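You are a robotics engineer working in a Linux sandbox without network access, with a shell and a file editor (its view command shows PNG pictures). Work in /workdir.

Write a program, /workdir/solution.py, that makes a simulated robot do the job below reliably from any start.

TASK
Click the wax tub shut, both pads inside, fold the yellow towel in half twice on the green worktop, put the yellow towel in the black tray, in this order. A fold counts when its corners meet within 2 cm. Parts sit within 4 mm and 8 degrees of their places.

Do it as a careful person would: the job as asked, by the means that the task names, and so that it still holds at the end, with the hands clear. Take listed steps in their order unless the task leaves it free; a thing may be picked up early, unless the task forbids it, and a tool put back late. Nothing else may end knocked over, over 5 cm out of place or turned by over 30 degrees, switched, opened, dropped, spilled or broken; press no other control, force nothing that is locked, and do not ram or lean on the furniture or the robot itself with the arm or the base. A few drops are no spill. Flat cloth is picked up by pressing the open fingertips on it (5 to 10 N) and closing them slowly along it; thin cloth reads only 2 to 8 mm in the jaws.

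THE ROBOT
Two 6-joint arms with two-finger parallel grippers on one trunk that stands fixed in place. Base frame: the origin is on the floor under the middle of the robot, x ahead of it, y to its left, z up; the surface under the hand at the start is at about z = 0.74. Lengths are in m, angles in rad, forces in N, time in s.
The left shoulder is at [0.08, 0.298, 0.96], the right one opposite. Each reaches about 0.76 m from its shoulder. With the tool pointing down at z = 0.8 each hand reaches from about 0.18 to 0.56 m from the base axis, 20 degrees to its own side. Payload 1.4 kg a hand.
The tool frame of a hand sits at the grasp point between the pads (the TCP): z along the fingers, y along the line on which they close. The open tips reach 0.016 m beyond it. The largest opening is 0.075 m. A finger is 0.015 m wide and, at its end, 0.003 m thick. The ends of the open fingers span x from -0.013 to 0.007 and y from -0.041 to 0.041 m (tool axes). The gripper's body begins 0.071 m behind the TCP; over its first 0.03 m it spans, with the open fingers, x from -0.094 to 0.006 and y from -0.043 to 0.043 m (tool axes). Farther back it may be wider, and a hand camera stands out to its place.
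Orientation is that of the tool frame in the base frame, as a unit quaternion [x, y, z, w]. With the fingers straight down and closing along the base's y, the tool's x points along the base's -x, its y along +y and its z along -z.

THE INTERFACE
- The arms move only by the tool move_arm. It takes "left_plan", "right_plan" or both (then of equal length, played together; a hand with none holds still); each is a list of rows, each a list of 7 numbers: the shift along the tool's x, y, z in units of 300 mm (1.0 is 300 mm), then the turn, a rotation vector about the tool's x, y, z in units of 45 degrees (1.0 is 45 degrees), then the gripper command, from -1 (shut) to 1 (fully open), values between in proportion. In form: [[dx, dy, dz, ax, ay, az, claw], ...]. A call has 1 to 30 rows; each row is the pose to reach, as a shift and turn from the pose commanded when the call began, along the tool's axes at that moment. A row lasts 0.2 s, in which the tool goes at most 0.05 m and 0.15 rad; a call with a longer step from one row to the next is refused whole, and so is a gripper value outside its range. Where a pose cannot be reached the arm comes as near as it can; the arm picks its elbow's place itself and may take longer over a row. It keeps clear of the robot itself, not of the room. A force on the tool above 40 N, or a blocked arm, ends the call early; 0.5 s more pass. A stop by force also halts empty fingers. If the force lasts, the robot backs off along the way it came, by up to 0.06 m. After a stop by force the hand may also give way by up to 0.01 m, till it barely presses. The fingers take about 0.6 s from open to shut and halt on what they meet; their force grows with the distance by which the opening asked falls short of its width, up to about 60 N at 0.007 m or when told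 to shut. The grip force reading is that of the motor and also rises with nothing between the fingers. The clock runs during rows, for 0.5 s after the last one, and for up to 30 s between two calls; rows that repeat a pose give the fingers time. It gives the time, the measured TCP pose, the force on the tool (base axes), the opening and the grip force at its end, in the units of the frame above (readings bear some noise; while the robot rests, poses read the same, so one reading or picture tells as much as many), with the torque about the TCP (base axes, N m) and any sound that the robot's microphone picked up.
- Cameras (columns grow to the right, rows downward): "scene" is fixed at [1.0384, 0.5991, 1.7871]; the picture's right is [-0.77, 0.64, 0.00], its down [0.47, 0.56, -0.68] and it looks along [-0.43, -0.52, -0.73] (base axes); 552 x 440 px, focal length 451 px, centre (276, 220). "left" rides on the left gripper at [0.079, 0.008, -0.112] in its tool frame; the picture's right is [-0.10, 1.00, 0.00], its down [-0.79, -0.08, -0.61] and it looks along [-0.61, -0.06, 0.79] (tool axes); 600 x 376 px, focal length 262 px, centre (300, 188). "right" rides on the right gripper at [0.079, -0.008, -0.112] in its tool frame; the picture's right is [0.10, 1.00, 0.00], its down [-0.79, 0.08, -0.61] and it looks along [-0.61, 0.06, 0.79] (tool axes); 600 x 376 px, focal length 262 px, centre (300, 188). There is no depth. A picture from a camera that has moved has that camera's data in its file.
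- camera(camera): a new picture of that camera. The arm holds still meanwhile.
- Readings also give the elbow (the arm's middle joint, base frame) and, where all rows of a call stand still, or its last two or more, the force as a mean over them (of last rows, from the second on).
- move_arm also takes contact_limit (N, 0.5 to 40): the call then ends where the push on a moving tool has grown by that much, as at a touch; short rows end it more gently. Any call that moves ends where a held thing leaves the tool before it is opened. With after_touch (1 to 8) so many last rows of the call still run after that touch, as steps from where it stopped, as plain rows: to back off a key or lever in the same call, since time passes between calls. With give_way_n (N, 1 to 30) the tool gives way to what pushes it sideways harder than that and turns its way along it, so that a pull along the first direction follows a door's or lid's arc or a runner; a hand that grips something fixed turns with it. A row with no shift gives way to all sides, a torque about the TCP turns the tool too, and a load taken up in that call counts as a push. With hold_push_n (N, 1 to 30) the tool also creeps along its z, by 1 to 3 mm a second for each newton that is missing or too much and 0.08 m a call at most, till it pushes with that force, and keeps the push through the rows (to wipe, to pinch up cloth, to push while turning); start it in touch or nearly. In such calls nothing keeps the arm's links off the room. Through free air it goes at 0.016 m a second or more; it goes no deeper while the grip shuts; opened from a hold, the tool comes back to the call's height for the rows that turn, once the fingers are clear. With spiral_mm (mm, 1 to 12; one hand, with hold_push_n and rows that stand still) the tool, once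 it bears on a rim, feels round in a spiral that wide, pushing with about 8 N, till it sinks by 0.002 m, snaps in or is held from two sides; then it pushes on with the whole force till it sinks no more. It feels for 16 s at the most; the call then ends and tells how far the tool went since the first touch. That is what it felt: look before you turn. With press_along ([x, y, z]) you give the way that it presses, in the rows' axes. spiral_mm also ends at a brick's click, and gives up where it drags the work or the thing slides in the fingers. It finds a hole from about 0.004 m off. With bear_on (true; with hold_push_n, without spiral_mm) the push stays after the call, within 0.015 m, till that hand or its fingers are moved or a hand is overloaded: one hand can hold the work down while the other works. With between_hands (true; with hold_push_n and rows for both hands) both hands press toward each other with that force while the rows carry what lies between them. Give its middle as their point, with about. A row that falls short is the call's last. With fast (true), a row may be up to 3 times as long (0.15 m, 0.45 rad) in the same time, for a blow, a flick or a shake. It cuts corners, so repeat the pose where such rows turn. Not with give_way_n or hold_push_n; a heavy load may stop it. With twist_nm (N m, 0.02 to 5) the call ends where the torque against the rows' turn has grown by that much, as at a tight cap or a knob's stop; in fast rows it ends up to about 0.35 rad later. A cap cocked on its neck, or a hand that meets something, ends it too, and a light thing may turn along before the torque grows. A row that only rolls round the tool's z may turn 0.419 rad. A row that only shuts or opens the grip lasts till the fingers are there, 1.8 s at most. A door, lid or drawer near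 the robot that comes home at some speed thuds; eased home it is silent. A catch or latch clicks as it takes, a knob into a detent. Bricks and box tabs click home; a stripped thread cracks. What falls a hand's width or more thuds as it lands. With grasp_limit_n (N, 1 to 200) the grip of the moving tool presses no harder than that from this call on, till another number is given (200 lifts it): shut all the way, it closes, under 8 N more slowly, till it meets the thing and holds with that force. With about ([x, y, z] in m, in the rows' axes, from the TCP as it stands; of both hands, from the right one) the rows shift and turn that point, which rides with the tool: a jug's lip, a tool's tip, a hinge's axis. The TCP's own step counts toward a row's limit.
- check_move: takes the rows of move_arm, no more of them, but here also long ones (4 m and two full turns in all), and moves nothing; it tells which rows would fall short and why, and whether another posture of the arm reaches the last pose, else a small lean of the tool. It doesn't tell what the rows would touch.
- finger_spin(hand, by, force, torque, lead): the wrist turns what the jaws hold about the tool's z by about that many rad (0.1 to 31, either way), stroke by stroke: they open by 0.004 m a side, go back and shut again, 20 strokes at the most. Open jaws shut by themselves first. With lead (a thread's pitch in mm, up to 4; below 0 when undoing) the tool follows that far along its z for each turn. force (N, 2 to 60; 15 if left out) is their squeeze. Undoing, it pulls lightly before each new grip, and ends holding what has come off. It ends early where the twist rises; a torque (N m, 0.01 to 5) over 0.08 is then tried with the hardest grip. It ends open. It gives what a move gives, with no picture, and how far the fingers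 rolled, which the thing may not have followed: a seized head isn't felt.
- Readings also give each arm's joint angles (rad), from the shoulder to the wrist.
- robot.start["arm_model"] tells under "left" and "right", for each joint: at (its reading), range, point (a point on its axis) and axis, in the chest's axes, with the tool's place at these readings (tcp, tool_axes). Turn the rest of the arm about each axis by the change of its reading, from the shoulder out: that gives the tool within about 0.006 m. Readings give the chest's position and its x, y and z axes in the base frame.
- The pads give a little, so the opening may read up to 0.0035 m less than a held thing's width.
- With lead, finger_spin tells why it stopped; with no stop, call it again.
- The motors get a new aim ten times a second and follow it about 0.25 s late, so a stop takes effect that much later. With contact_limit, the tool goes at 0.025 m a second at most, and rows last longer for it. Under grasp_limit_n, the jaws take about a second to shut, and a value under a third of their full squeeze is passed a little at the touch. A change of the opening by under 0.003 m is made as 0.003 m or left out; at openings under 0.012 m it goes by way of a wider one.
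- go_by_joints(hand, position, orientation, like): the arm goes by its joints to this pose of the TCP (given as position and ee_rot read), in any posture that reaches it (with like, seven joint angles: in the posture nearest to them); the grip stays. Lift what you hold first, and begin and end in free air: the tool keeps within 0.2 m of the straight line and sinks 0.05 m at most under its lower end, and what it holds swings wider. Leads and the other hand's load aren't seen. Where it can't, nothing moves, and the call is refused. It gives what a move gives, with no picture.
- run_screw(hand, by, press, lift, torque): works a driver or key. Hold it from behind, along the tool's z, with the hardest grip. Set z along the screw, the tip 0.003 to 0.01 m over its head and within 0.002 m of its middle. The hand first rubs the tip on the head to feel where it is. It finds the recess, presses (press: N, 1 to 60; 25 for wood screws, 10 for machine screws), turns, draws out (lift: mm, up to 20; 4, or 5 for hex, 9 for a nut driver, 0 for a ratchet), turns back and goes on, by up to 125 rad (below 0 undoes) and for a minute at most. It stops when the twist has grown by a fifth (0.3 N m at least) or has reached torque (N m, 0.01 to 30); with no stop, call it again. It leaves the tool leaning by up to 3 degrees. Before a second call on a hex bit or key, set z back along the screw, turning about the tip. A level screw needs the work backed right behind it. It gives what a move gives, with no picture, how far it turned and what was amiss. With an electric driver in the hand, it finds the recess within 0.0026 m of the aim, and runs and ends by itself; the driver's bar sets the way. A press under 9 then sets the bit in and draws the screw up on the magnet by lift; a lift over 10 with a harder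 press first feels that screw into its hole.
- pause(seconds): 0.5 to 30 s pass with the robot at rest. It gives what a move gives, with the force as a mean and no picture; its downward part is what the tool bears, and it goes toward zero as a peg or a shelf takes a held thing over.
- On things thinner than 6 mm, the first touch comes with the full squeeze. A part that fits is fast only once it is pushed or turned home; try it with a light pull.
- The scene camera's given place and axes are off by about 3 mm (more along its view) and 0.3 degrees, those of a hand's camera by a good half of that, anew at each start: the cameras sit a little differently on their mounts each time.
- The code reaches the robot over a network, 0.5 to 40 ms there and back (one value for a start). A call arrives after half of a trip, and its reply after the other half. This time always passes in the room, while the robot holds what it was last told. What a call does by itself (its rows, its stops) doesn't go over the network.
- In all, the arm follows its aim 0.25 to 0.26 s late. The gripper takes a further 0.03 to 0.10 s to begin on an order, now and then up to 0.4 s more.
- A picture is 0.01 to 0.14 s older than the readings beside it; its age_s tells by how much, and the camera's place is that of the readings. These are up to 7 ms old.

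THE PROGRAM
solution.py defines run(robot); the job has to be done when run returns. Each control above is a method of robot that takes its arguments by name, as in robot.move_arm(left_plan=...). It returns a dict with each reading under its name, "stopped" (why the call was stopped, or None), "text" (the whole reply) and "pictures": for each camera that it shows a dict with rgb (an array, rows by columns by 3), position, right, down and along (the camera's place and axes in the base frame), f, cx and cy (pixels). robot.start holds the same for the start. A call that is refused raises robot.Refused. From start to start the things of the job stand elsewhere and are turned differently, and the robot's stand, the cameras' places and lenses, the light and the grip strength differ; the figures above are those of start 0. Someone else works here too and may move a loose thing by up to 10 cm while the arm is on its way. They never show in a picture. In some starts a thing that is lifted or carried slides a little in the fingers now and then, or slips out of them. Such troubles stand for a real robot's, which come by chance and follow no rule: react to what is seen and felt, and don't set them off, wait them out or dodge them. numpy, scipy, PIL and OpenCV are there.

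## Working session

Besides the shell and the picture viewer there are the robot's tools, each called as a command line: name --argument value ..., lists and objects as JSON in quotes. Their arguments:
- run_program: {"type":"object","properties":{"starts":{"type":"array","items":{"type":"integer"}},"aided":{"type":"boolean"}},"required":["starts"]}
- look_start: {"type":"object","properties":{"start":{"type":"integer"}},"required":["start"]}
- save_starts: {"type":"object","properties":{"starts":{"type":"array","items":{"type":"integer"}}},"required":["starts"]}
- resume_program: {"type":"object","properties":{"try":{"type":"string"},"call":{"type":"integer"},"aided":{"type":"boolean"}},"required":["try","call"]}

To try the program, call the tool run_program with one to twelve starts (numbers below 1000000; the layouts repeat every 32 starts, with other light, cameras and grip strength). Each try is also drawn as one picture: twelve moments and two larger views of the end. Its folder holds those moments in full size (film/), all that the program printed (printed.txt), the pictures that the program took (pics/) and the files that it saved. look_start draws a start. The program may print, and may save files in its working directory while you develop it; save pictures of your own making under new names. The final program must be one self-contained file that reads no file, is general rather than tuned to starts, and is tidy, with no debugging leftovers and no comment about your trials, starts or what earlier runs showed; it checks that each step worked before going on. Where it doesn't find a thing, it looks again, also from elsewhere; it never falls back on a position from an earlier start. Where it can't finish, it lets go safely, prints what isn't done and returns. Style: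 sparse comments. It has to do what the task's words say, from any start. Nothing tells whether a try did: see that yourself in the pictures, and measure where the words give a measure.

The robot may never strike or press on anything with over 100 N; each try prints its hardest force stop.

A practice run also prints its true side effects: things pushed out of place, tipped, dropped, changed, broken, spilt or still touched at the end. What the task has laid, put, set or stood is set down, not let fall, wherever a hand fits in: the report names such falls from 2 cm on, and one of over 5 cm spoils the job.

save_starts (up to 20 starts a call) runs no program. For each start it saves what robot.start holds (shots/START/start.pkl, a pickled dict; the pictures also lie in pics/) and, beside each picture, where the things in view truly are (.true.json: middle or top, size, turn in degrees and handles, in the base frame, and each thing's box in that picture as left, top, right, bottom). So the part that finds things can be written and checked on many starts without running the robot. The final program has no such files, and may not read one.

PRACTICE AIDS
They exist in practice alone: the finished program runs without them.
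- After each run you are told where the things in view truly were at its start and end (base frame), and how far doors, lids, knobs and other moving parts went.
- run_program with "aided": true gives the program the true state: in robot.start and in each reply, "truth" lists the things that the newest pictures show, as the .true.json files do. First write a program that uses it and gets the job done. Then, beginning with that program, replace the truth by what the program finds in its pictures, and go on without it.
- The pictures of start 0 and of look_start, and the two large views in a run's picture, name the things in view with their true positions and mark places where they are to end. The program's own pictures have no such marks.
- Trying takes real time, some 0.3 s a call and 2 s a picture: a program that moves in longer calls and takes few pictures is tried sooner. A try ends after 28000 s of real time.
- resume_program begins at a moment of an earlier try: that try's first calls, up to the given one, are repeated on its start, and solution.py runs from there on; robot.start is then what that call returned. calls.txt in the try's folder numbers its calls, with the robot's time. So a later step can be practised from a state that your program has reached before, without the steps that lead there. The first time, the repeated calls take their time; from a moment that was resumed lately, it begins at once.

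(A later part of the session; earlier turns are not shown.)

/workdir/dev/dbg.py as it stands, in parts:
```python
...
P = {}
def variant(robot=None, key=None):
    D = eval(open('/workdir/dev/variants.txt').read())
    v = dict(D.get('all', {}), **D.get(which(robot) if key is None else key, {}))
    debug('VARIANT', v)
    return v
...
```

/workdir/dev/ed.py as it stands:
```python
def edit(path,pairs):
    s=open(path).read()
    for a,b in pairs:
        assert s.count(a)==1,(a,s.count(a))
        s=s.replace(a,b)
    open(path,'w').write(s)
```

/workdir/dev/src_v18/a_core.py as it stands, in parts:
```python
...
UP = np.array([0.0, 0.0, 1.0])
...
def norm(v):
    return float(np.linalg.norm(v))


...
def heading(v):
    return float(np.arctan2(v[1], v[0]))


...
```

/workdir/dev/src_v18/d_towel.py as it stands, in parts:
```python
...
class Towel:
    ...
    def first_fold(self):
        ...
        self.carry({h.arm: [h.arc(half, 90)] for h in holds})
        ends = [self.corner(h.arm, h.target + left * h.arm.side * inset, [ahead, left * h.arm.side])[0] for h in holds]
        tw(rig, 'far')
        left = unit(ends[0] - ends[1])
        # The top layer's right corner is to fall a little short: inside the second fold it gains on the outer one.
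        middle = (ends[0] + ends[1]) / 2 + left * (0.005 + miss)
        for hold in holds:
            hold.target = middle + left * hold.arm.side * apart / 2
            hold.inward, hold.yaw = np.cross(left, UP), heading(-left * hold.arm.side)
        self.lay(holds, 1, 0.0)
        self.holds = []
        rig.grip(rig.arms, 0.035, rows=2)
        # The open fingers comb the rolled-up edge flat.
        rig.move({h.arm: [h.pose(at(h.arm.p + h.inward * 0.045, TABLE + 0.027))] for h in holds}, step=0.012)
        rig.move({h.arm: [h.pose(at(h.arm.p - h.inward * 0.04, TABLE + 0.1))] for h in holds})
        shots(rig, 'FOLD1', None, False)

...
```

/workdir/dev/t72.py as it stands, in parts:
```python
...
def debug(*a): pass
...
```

View /workdir/runs/191_start1222/film.png

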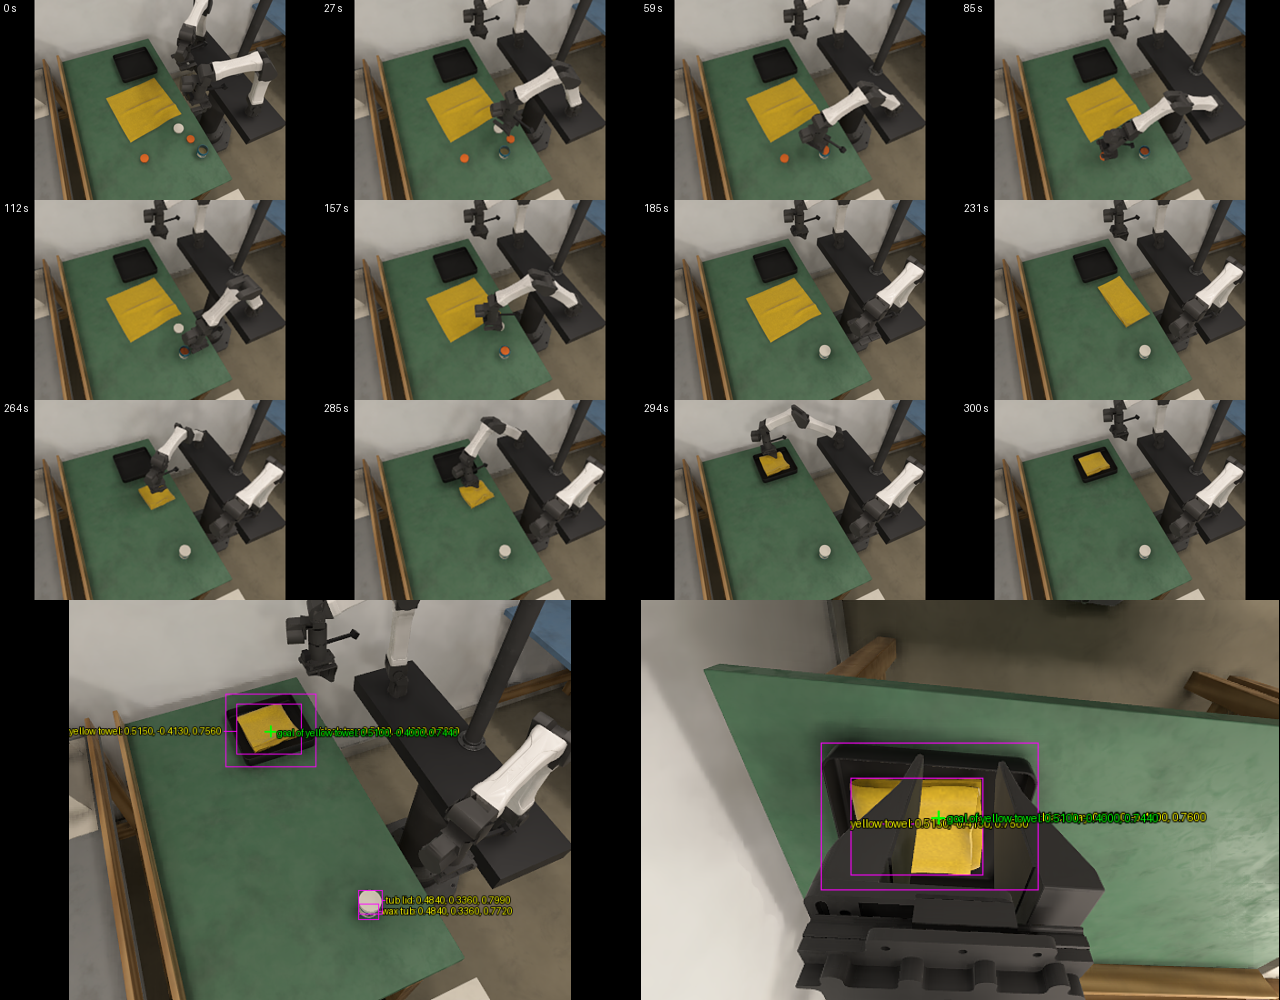

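View /workdir/runs/191_start1223/film.png

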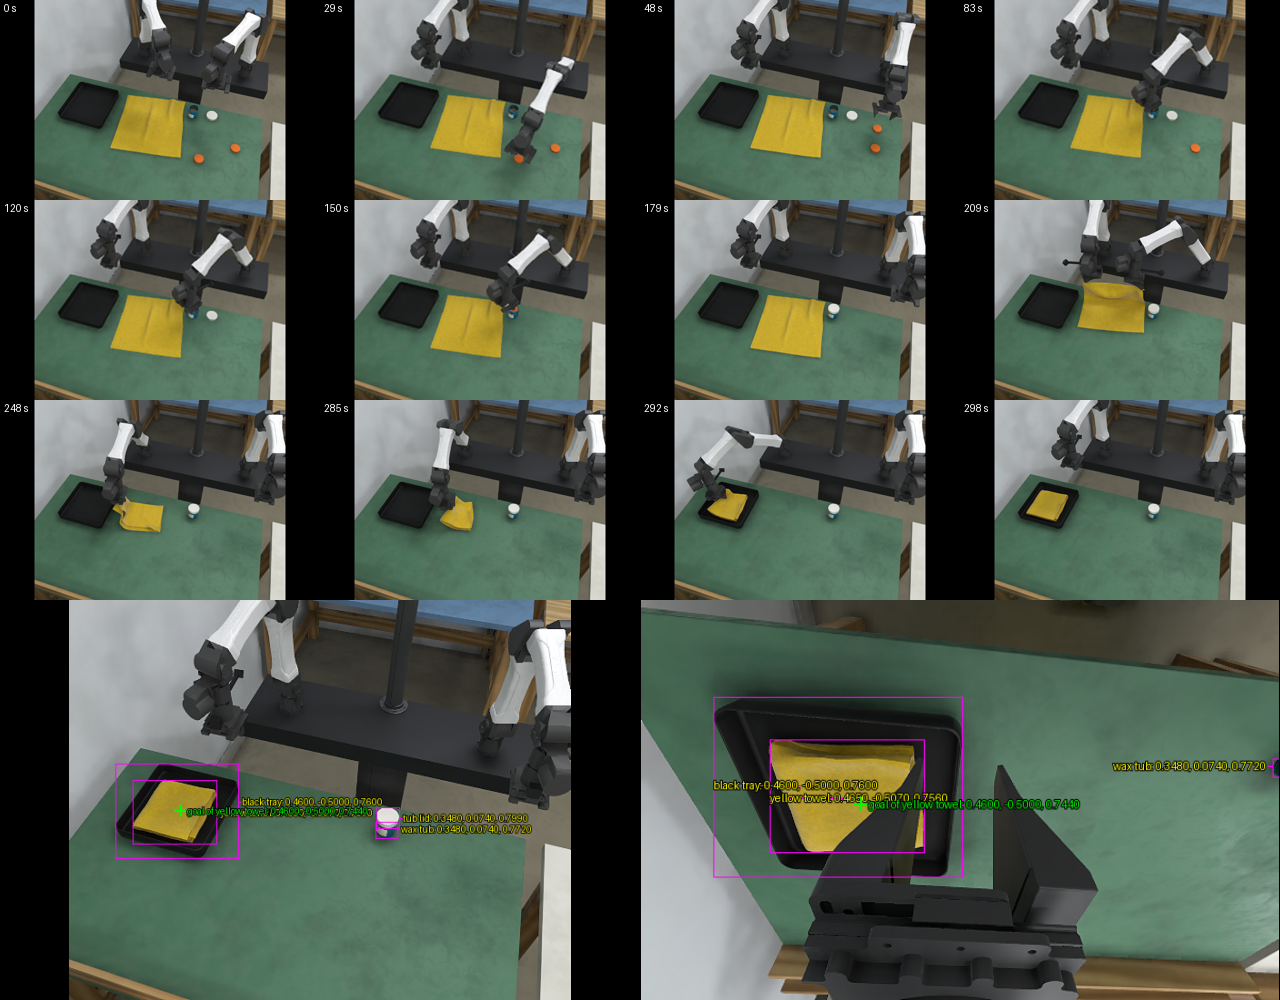

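```bash
cd /workdir; cat > dev/t100.py <<'E'
import sys,glob,re,numpy as np,itertools
np.set_printoptions(precision=2,suppress=True,linewidth=250)
rows=[];names=[]
for d in sorted(glob.glob('/workdir/runs/1[5-9][0-9]_*')+glob.glob('/workdir/runs/2[0-9][0-9]_*')):
    n=int(d.split('/')[-1][:3])
    if n<int(sys.argv[1]) or n in (188,189): continue
    try: T=open(d+'/debug.txt').read()
    except: continue
    G=lambda tag:[np.array(eval(x),float) for x in re.findall(r'TOWEL %s (\[\[.*\]\])'%tag,T)]
    if not (G('FOLD1') and G('FOLD2') and G('STOWED')): continue
    F1,F2,S=G('FOLD1')[-1],G('FOLD2')[-1],G('STOWED')[-1]
    l=F1[3,:2]-F1[2,:2]; l/=np.linalg.norm(l); M=np.array([[l[1],-l[0],0],[*l,0],[0,0,1]])
    f1=np.r_[M@(F1[0]-F1[3]),M@(F1[1]-F1[2])]
    rows.append(np.r_[f1,((F2[:3]-F2[3])@M.T).ravel(),(S[:3]-S[3]).ravel()]); names.append(d.split('/')[-1])
R=np.array(rows)
H='Ax1 Ay1 Az1 Bx1 By1 Bz1 Ax2 Ay2 Az2 Bx2 By2 Bz2 Cx2 Cy2 Cz2 Ax Ay Az Bx By Bz Cx Cy Cz'.split()
V=dict(zip(H,R.T)); V['gy2']=V['By2']-V['Cy2']; V['gy']=V['By']-V['Cy']; V['gx2']=V['Bx2']-V['Cx2']; V['gx']=V['Bx']-V['Cx']
run=np.array([int(n[:3]) for n in names])
print(len(R))
for r in sorted(set(run)):
    m=run==r; print(r,m.sum(),' '.join('%s %.1f(%.1f)'%(k,V[k][m].mean(),V[k][m].std()) for k in 'Ay1 Bx1 By1 gy2 gy gx Ay By Cy Cx Bx'.split()))
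def reg(y,xs):
    X=np.c_[np.array([V[x] for x in xs]).T,np.ones(len(R))]; c=np.linalg.lstsq(X,V[y],rcond=None)[0]
    print(y,'=',' '.join('%+.2f %s'%(a,b) for a,b in zip(c,xs+[''])),' res %.1f'%(V[y]-X@c).std())
for y in 'gy2 gy gx2 gx Ay By Cy Bx Cx'.split(): reg(y,['Ay1','By1','Bx1'])
E
python3 dev/t100.py 161
```

```text
52
161 12 Ay1 0.1(2.5) Bx1 2.4(4.1) By1 12.7(2.6) gy2 7.7(2.9) gy 12.8(2.3) gx -4.7(2.6) Ay -0.3(2.9) By 8.2(3.8) Cy -4.5(4.0) Cx 3.9(2.5) Bx -0.8(4.3)
177 6 Ay1 -3.0(1.9) Bx1 3.8(4.5) By1 14.0(4.4) gy2 8.9(3.0) gy 13.7(2.6) gx -3.7(3.0) Ay -2.7(1.6) By 3.8(2.2) Cy -9.8(3.5) Cx 4.2(2.2) Bx 0.5(2.8)
178 6 Ay1 -0.4(3.6) Bx1 2.1(6.7) By1 11.7(2.9) gy2 9.1(2.4) gy 9.2(3.2) gx -5.3(5.0) Ay -3.3(3.5) By -6.2(25.7) Cy -15.3(23.8) Cx 3.7(5.5) Bx -1.7(5.3)
184 4 Ay1 0.4(1.2) Bx1 1.3(3.4) By1 10.7(2.1) gy2 9.4(3.5) gy 13.0(1.4) gx -6.8(1.8) Ay 2.0(1.2) By 8.5(8.4) Cy -4.5(8.1) Cx 4.8(3.8) Bx -2.0(3.5)
186 12 Ay1 -1.8(1.9) Bx1 -0.6(4.1) By1 10.5(1.3) gy2 11.3(2.6) gy 14.7(2.2) gx -6.8(2.2) Ay -0.7(1.9) By 8.2(3.3) Cy -6.4(4.1) Cx 6.4(3.0) Bx -0.4(3.2)
190 12 Ay1 -0.2(2.2) Bx1 4.1(5.1) By1 13.0(2.4) gy2 8.4(2.7) gy 13.8(2.0) gx -4.5(1.8) Ay 1.8(2.2) By 11.0(3.5) Cy -2.8(5.0) Cx 3.4(2.7) Bx -1.1(3.3)
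gy2 = +0.03 Ay1 -0.65 By1 -0.10 Bx1 +17.18   res 2.2
gy = -0.07 Ay1 -0.07 By1 -0.09 Bx1 +14.17   res 2.7
gx2 = -0.18 Ay1 +0.04 By1 +0.90 Bx1 -1.59   res 2.5
gx = +0.09 Ay1 +0.04 By1 +0.45 Bx1 -6.67   res 1.7
Ay = +0.39 Ay1 +0.24 By1 +0.01 Bx1 -3.01   res 2.6
By = +0.72 Ay1 +0.53 By1 -0.05 Bx1 +1.02   res 10.5
Cy = +0.80 Ay1 +0.60 By1 +0.04 Bx1 -13.15   res 9.4
Bx = -0.01 Ay1 +0.25 By1 +0.26 Bx1 -4.38   res 3.4
Cx = -0.09 Ay1 +0.21 By1 -0.20 Bx1 +2.29   res 3.3
```

```bash
cd /workdir; cat src/f_skew.py; ls -lt dev | head -50; grep -l "skew" runs/*/solution.py | sed 's/_start.*//' | sort -u | tr '\n' ' '; ls *.md dev/*.md 2>/dev/null
```

```text
_follow = follow_tray
FIRST = []
def follow_tray(view, tray):
    if not FIRST: FIRST.append(tray)
    dx, dy, dt = P.get('skew', (0, 0, 0))
    return FIRST[0][0] + np.array([dx, dy, 0]), FIRST[0][1] + dt
total 745588
-rw-r--r-- 1 agent agent      1590 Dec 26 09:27 t100.py
drwxr-xr-x 2 agent agent      4096 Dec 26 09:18 src_v18
-rw-r--r-- 1 agent agent     76572 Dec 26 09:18 final_v18.py
-rw-r--r-- 1 agent agent        23 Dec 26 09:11 variants.txt
-rw-r--r-- 1 agent agent       797 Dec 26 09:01 t98.py
-rw-r--r-- 1 agent agent       906 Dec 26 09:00 t97.py
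-rw-r--r-- 1 agent agent      2735 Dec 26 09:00 t96.py
-rw-r--r-- 1 agent agent      2817 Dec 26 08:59 t95.py
-rw-r--r-- 1 agent agent       999 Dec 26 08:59 t94.py
-rw-r--r-- 1 agent agent      3332 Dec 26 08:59 t93.py
-rw-r--r-- 1 agent agent       475 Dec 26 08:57 t92.py
-rw-r--r-- 1 agent agent       895 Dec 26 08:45 t91.py
-rw-r--r-- 1 agent agent      2550 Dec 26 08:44 t90.py
drwxr-xr-x 2 agent agent      4096 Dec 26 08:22 src_v17
-rw-r--r-- 1 agent agent     76370 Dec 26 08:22 final_v17.py
-rw-r--r-- 1 agent agent      1754 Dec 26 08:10 t81.py
-rw-r--r-- 1 agent agent      1538 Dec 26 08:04 t77.py
-rw-r--r-- 1 agent agent       615 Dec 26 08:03 t80.py
-rw-r--r-- 1 agent agent       514 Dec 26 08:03 t79.py
-rw-r--r-- 1 agent agent       994 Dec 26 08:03 t78.py
-rw-r--r-- 1 agent agent       931 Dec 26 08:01 t76.py
-rw-r--r-- 1 agent agent       975 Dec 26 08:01 t75.py
-rw-r--r-- 1 agent agent       959 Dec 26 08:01 t74.py
-rw-r--r-- 1 agent agent      1250 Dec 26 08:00 t73.py
-rw-r--r-- 1 agent agent      1499 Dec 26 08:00 t72.py
-rw-r--r-- 1 agent agent      1110 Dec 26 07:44 t71.py
-rw-r--r-- 1 agent agent       995 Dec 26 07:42 t70.py
drwxr-xr-x 2 agent agent      4096 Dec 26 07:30 src_v16
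-rw-r--r-- 1 agent agent     75899 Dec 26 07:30 final_v16.py
-rw-r--r-- 1 agent agent       373 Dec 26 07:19 t69.py
-rw-r--r-- 1 agent agent       591 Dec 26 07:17 t68.py
-rw-r--r-- 1 agent agent      1850 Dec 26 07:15 t67.py
drwxr-xr-x 2 agent agent      4096 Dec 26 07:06 src_v15
-rw-r--r-- 1 agent agent     74480 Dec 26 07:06 final_v15.py
-rw-r--r-- 1 agent agent       717 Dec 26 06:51 t66.py
-rw-r--r-- 1 agent agent       384 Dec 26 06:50 t65.py
-rw-r--r-- 1 agent agent       998 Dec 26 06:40 t64.py
-rw-r--r-- 1 agent agent      6248 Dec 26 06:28 dbg.py
-rw-r--r-- 1 agent agent       396 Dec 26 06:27 t63.py
-rw-r--r-- 1 agent agent       904 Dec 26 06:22 moved.py
-rw-r--r-- 1 agent agent      2153 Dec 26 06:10 t62.py
-rw-r--r-- 1 agent agent      1004 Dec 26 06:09 t61.py
-rw-r--r-- 1 agent agent      1546 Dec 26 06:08 t60.py
drwxr-xr-x 2 agent agent      4096 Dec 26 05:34 src_v14
-rw-r--r-- 1 agent agent     73203 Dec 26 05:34 final_v14.py
drwxr-xr-x 2 agent agent      4096 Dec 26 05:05 src_v13
-rw-r--r-- 1 agent agent     72280 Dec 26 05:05 final_v13.py
-rw-r--r-- 1 agent agent       654 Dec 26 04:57 t58.py
-rw-r--r-- 1 agent agent      1074 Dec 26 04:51 t57.py
runs/006 runs/007 runs/008 runs/016 runs/017 runs/018 runs/019 runs/020 runs/021 runs/022 runs/023 runs/024 runs/025 runs/026 runs/027 runs/028 runs/029 runs/030 runs/031 runs/032 runs/033 runs/034 runs/144 runs/145 runs/146 runs/147 runs/148 runs/149 runs/154 runs/155 runs/156 runs/157 runs/158 runs/159 runs/160 runs/161 runs/162 runs/165 runs/167 runs/168 runs/169 runs/170 runs/171 runs/174 runs/175 runs/176 runs/177 runs/178 runs/179 runs/180 runs/181 runs/182 runs/183 runs/184 runs/185 runs/186 runs/187 runs/188 runs/189 runs/190 runs/191 
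```

```bash
cd /workdir; sed -n 1,60p dev/dbg.py; cat src/f_main.py; cat dev/final.py
```

```text
import pickle, time
np.set_printoptions(precision=4, suppress=True, linewidth=200)
LOG = []
RIG = []
def mm(v): return np.round(np.asarray(v) * 1000, 1)
def debug(*a):
    with open('debug.txt', 'a') as f: print('%6.1f' % (RIG[0].reply['clock'] if RIG else 0), *a, file=f)
_take, _look, _play = Rig.take, Rig.look, Rig.play
def take(self, reply):
    RIG[:] = [self]
    _take(self, reply)
    self.truth = reply.get('truth')
    LOG.append(('move', {k: v for k, v in reply.items() if k != 'pictures'}))
    if reply['stopped']: debug('STOP', reply['stopped'])
    extra = [l for l in reply['text'].split('\n') if not l.startswith(('left_', 'right_', 'clock', 'chest', 'left joints', 'right joints', 'stopped', 'stops so far'))]
    if extra: debug('TEXT', extra)
def play(self, plans, **o):
    q0 = {a.name: a.motor for a in plans}
    r = _play(self, plans, **o)
    LOG.append(('play', {a.name: dict(q0=q0[a.name], cmd=np.array([x[0] for x in p]), q=a.motor, force=a.force) for a, p in plans.items()}, r))
    return r
def look(self, arm=None):
    name = arm.name if arm else 'scene'
    if arm and not self.rested:
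        self.take(self.robot.pause(seconds=0.7)); self.rested = True
    r = self.robot.camera(camera=name)
    if 'heard' in r.get('text', ''): debug('CAMTEXT', r['text'])
    self.truth = r.get('truth')
    v = View(r['pictures'][name], arm, self.scene_fix)
    LOG.append(('pic', name, r['pictures'][name], dict(p=v.p, R=v.R, hand=arm and (arm.p, arm.R, arm.width), fix=[(a.offsets, a.shift) for a in self.arms], scene_fix=self.scene_fix), r.get('truth'), self.reply['clock']))
    return v
Rig.take, Rig.look, Rig.play = take, look, play
def truth(rig, name):
    return [t for t in getattr(rig, 'truth', None) or [] if t['name'] == name]
def true_foot(rig, kind, near):
    T = truth(rig, {'pad': 'wax pad', 'tub': 'wax tub', 'lid': 'tub lid'}[kind])
    if not T: return ''
    t = min(T, key=lambda t: norm(np.array(t['centre']) - near))
    return 'TRUE %s tilt %s' % (mm([*t['centre'][:2], t['foot_top_z'][0]]), t['tilt'])
def show(rig, tag='', arms=None):
    s = tag
    for a in arms or rig.arms[:1]:
        s += ' | %s tip %s F %s w %.1f g %.0f' % (a.name[0], mm(a.p), a.force.round(1), a.width * 1000, rig.reply[a.name + '_grip_force'])
    debug(s)
def tw(rig, tag=''):
    t = truth(rig, 'yellow towel')
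    if t:
        C = np.array(t[0]['own_corners']); debug('   TOWEL', tag, (C * 1000).round().astype(int).tolist(), t[0]['top_z'], t[0]['lies_open']); return C
def save():
    pickle.dump(LOG, open('log.pkl', 'wb'))

LAYOUTS = [[0.304, 0.104, 0.693, -0.206], [0.344, 0.162, 0.754, -0.119], [0.322, 0.102, 0.712, -0.206], [0.281, -0.003, 0.699, -0.273], [0.281, 0.003, 0.673, -0.303], [0.25, 0.155, 0.652, -0.137], [0.381, 0.1, 0.781, -0.196], [0.272, 0.014, 0.674, -0.278], [0.32, 0.005, 0.708, -0.306], [0.3, 0.155, 0.704, -0.135], [0.315, 0.097, 0.684, -0.236], [0.306, 0.124, 0.7, -0.179], [0.289, 0.209, 0.671, -0.109], [0.38, 0.248, 0.725, -0.111], [0.256, 0.057, 0.663, -0.228], [0.287, -0.008, 0.699, -0.286], [0.258, 0.206, 0.635, -0.119], [0.351, 0.201, 0.728, -0.124], [0.271, 0.052, 0.661, -0.257], [0.394, 0.059, 0.796, -0.234], [0.264, 0.123, 0.653, -0.187], [0.256, 0.098, 0.659, -0.193], [0.233, 0.148, 0.631, -0.151], [0.313, 0.134, 0.731, -0.135], [0.25, 0.113, 0.647, -0.186], [0.319, 0.12, 0.715, -0.181], [0.254, 0.202, 0.652, -0.095], [0.297, -0.015, 0.724, -0.269], [0.223, 0.053, 0.649, -0.204], [0.27, 0.229, 0.666, -0.072], [0.264, 0.147, 0.664, -0.148], [0.361, 0.144, 0.757, -0.157]]
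def which(robot):
    C = towel_corners(View(robot.start['pictures']['scene']))
    return int(np.argmin(np.linalg.norm(np.array(LAYOUTS) - np.r_[C[0, :2], C[2, :2]], axis=1)))
class Counted:
    def __init__(self, robot, n=0): self.r, self.n, self.start, self.Refused = robot, n, robot.start, robot.Refused
    def __getattr__(self, name):


def run(robot):
    robot = Counted(robot)
    rig = Rig(robot)
    P.update(variant(robot))
    tub = Tub(rig)
    towel = Towel(rig, tub)
    left = ["shutting the tub on both pads", "the first fold", "the second fold", "laying the towel in the tray", "tuck"]
    try:
        views = survey(rig)
        if not P.get('notub'): tub.close(views)
        left.pop(0)
        for step in (towel.first_fold, towel.second_fold, towel.stow, towel.tuck_in):
            mark(rig, step.__name__, size=towel.size)
            towel.do(step)
            left.pop(0)
    except (Trouble, Again, robot.Refused) as trouble:
        print(f"Not done: {', '.join(left)} ({trouble}).")
        for release in (tub.set_down if tub.carried else towel.let_go, lambda: rig.park(rig.arms, OPEN)):
            with suppress(Trouble, Again, robot.Refused):
                release()
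    save()
import re, sys
parts = ['a_core', 'b_vision', 'c_tub', 'd_towel', 'e_survey', 'g_final']
text = '\n\n\n'.join(open(f'/workdir/src/{p}.py').read().strip('\n') for p in parts) + '\n'
lines = [l for l in text.split('\n') if not re.match(r'\s*(debug|show|shots|tw)\(', l)]
text = re.sub(r'\n{4,}', '\n\n\n', '\n'.join(lines))
open(sys.argv[1] if len(sys.argv) > 1 else '/workdir/solution.py', 'w').write(text)
```

```bash
cd /workdir; python3 dev/t100.py 140 2>&1 | head -40; grep -n "left \* (0.0[0-9]* + miss)\|left \* (.*miss)" runs/1[4-8]*_start*/solution.py | sed 's/_start[0-9]*//' | awk -F: '{print $1, $3}' | sort -u | cut -c1-150
```

```text
123
154 12 Ay1 0.1(2.4) Bx1 1.5(4.9) By1 13.7(4.0) gy2 6.8(3.4) gy 11.8(2.3) gx -4.3(2.4) Ay 0.4(1.8) By 1.9(4.5) Cy -9.9(5.3) Cx 2.8(3.9) Bx -1.6(4.7)
155 12 Ay1 1.4(1.5) Bx1 2.8(5.4) By1 13.3(3.3) gy2 7.6(3.6) gy 12.2(2.2) gx -3.9(3.8) Ay -3.0(4.9) By 3.8(4.3) Cy -8.5(5.4) Cx 3.2(2.2) Bx -0.8(4.2)
156 12 Ay1 0.9(2.2) Bx1 1.7(4.8) By1 13.6(2.9) gy2 6.9(3.8) gy 12.3(2.2) gx -5.3(2.9) Ay 1.5(1.7) By 8.0(3.8) Cy -4.3(4.8) Cx 4.8(3.0) Bx -0.5(4.4)
157 12 Ay1 0.7(2.0) Bx1 3.7(5.2) By1 14.0(3.3) gy2 6.8(2.6) gy 11.8(2.3) gx -3.4(2.9) Ay 0.8(4.1) By 6.2(7.3) Cy -5.5(7.6) Cx 1.9(4.2) Bx -1.5(3.4)
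158 12 Ay1 0.3(2.3) Bx1 0.8(1.9) By1 11.4(2.0) gy2 8.1(2.6) gy 13.1(1.5) gx -4.8(1.2) Ay 1.1(1.8) By 9.1(7.4) Cy -4.0(7.6) Cx 3.3(2.9) Bx -1.4(3.3)
159 11 Ay1 0.2(1.8) Bx1 1.0(3.1) By1 12.6(2.4) gy2 7.9(2.4) gy 12.7(1.7) gx -4.5(1.8) Ay 1.6(1.2) By 10.0(6.0) Cy -2.7(7.1) Cx 4.3(3.3) Bx -0.2(3.5)
161 12 Ay1 0.1(2.5) Bx1 2.4(4.1) By1 12.7(2.6) gy2 7.7(2.9) gy 12.8(2.3) gx -4.7(2.6) Ay -0.3(2.9) By 8.2(3.8) Cy -4.5(4.0) Cx 3.9(2.5) Bx -0.8(4.3)
177 6 Ay1 -3.0(1.9) Bx1 3.8(4.5) By1 14.0(4.4) gy2 8.9(3.0) gy 13.7(2.6) gx -3.7(3.0) Ay -2.7(1.6) By 3.8(2.2) Cy -9.8(3.5) Cx 4.2(2.2) Bx 0.5(2.8)
178 6 Ay1 -0.4(3.6) Bx1 2.1(6.7) By1 11.7(2.9) gy2 9.1(2.4) gy 9.2(3.2) gx -5.3(5.0) Ay -3.3(3.5) By -6.2(25.7) Cy -15.3(23.8) Cx 3.7(5.5) Bx -1.7(5.3)
184 4 Ay1 0.4(1.2) Bx1 1.3(3.4) By1 10.7(2.1) gy2 9.4(3.5) gy 13.0(1.4) gx -6.8(1.8) Ay 2.0(1.2) By 8.5(8.4) Cy -4.5(8.1) Cx 4.8(3.8) Bx -2.0(3.5)
186 12 Ay1 -1.8(1.9) Bx1 -0.6(4.1) By1 10.5(1.3) gy2 11.3(2.6) gy 14.7(2.2) gx -6.8(2.2) Ay -0.7(1.9) By 8.2(3.3) Cy -6.4(4.1) Cx 6.4(3.0) Bx -0.4(3.2)
190 12 Ay1 -0.2(2.2) Bx1 4.1(5.1) By1 13.0(2.4) gy2 8.4(2.7) gy 13.8(2.0) gx -4.5(1.8) Ay 1.8(2.2) By 11.0(3.5) Cy -2.8(5.0) Cx 3.4(2.7) Bx -1.1(3.3)
gy2 = -0.23 Ay1 -0.58 By1 -0.06 Bx1 +15.63   res 2.4
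gy = -0.17 Ay1 -0.19 By1 +0.00 Bx1 +15.13   res 2.3
gx2 = -0.01 Ay1 +0.03 By1 +0.89 Bx1 -0.99   res 2.6
gx = +0.12 Ay1 +0.08 By1 +0.42 Bx1 -6.66   res 1.7
Ay = +0.36 Ay1 +0.16 By1 +0.03 Bx1 -1.97   res 3.0
By = +0.50 Ay1 -0.14 By1 +0.05 Bx1 +8.20   res 8.5
Cy = +0.67 Ay1 +0.06 By1 +0.05 Bx1 -6.93   res 8.1
Bx = -0.06 Ay1 -0.06 By1 +0.49 Bx1 -1.18   res 3.2
Cx = -0.18 Ay1 -0.14 By1 +0.07 Bx1 +5.48   res 3.4
runs/140/solution.py         middle = (ends[0] + ends[1]) / 2 + left * (0.005 + miss)
runs/141/solution.py         middle = (ends[0] + ends[1]) / 2 + left * (0.005 + miss)
runs/142/solution.py         middle = (ends[0] + ends[1]) / 2 + left * (0.005 + miss)
runs/143/solution.py         middle = (ends[0] + ends[1]) / 2 + left * (0.005 + miss)
runs/144/solution.py         middle = (ends[0] + ends[1]) / 2 + left * (0.005 + miss)
runs/145/solution.py         middle = (ends[0] + ends[1]) / 2 + left * (0.005 + miss)
runs/146/solution.py         middle = (ends[0] + ends[1]) / 2 + left * (0.005 + miss)
runs/147/solution.py         middle = (ends[0] + ends[1]) / 2 + left * (0.005 + miss)
runs/148/solution.py         middle = (ends[0] + ends[1]) / 2 + left * (0.005 + miss)
runs/149/solution.py         middle = (ends[0] + ends[1]) / 2 + left * (0.005 + miss)
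runs/154/solution.py         middle = (ends[0] + ends[1]) / 2 + left * (0.005 + miss)
runs/155/solution.py         middle = (ends[0] + ends[1]) / 2 + left * (0.005 + miss)
runs/156/solution.py         middle = (ends[0] + ends[1]) / 2 + left * (0.005 + miss)
runs/157/solution.py         middle = (ends[0] + ends[1]) / 2 + left * (0.005 + miss)
runs/158/solution.py         middle = (ends[0] + ends[1]) / 2 + left * (0.005 + miss)
runs/159/solution.py         middle = (ends[0] + ends[1]) / 2 + left * (0.005 + miss)
runs/160/solution.py         middle = (ends[0] + ends[1]) / 2 + left * (0.005 + miss)
runs/161/solution.py         middle = (ends[0] + ends[1]) / 2 + left * (0.005 + miss)
runs/162/solution.py         middle = (ends[0] + ends[1]) / 2 + left * (0.004 + miss)
runs/165/solution.py         middle = (ends[0] + ends[1]) / 2 + left * (0.004 + miss)
runs/167/solution.py         middle = (ends[0] + ends[1]) / 2 + left * (0.004 + miss)
runs/168/solution.py         middle = (ends[0] + ends[1]) / 2 + left * (0.004 + miss)
runs/169/solution.py         middle = (ends[0] + ends[1]) / 2 + left * (0.004 + miss)
runs/170/solution.py         middle = (ends[0] + ends[1]) / 2 + left * (0.004 + miss)
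runs/171/solution.py         middle = (ends[0] + ends[1]) / 2 + left * (0.004 + miss)
runs/174/solution.py         middle = (ends[0] + ends[1]) / 2 + left * (0.004 + miss)
runs/175/solution.py         middle = (ends[0] + ends[1]) / 2 + left * (0.004 + miss)
runs/176/solution.py         middle = (ends[0] + ends[1]) / 2 + left * (0.004 + miss)
runs/177/solution.py         middle = (ends[0] + ends[1]) / 2 + left * (0.004 + miss)
runs/178/solution.py         middle = (ends[0] + ends[1]) / 2 + left * (0.004 + miss)
runs/179/solution.py         middle = (ends[0] + ends[1]) / 2 + left * (0.004 + miss)
runs/180/solution.py         middle = (ends[0] + ends[1]) / 2 + left * (0.004 + miss)
runs/181/solution.py         middle = (ends[0] + ends[1]) / 2 + left * (0.004 + miss)
runs/182/solution.py         middle = (ends[0] + ends[1]) / 2 + left * (0.004 + miss)
runs/183/solution.py         middle = (ends[0] + ends[1]) / 2 + left * (0.004 + miss)
runs/184/solution.py         middle = (ends[0] + ends[1]) / 2 + left * (0.004 + miss)
runs/185/solution.py         middle = (ends[0] + ends[1]) / 2 + left * (0.004 + miss)
runs/186/solution.py         middle = (ends[0] + ends[1]) / 2 + left * (0.004 + miss)
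runs/187/solution.py         middle = (ends[0] + ends[1]) / 2 + left * (0.005 + miss)
runs/188/solution.py         middle = (ends[0] + ends[1]) / 2 + left * (0.005 + miss)
runs/189/solution.py         middle = (ends[0] + ends[1]) / 2 + left * (0.005 + miss)
```

```bash
cd /workdir; python3 - <<'E'
exec(open('dev/ed.py').read())
edit('src/d_towel.py',[("left * (0.005 + miss)\n","left * (P.get('shift', 0.005) + miss)\n"),
("            hold.inward, hold.yaw = np.cross(left, UP), heading(-left * hold.arm.side)\n","            hold.inward, hold.yaw = np.cross(left, UP), heading(-left * hold.arm.side)\n            hold.radius -= P.get('twist', 0.0) * hold.arm.side\n")])
V=[dict(notub=1,shift=0.012),dict(notub=1,shift=0.012,twist=0.005),dict(notub=1,shift=0.005,twist=0.005)]
open('dev/variants.txt','w').write(repr({i:V[i%3] for i in range(32)}))
E
sed -n 60,90p dev/dbg.py; ./mk.sh src/c_tub.py src/d_towel.py src/e_survey.py src/f_main.py
```

```text
    def __getattr__(self, name):
        def call(**k):
            self.n += name != 'check_move'
            return getattr(self.r, name)(**k)
        return call
def mark(rig, name, **state):
    robot, rig.robot = rig.robot, None
    pickle.dump(dict(n=robot.n, rig={k: v for k, v in rig.__dict__.items() if k not in ('left', 'right', 'arms')}, arms=[a.__dict__ for a in rig.arms], state=state), open('state_%s.pkl' % name, 'wb'))
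    rig.robot = robot
    debug('MARK', name, robot.n)
def restore(robot, path):
    S = pickle.load(open(path, 'rb'))
    rig = Rig.__new__(Rig); rig.__dict__.update(S['rig'])
    rig.arms = rig.left, rig.right = Arm.__new__(Arm), Arm.__new__(Arm)
    for a, d in zip(rig.arms, S['arms']): a.__dict__.update(d)
    rig.robot = Counted(robot, S['n']); RIG[:] = [rig]
    return rig, S['state']
def shots(rig, tag, arms=None, scene=True):
    show(rig, tag, arms or rig.arms)
    for a in arms or rig.arms: rig.look(a)
    if scene: rig.look()
    return tw(rig, tag)
P = {}
def variant(robot=None, key=None):
    D = eval(open('/workdir/dev/variants.txt').read())
    v = dict(D.get('all', {}), **D.get(which(robot) if key is None else key, {}))
    debug('VARIANT', v)
    return v
def restore_any(robot):
    import glob
    for path in sorted(glob.glob('/workdir/runs/*/state_*.pkl'))[::-1]:
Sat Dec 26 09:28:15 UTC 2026
```

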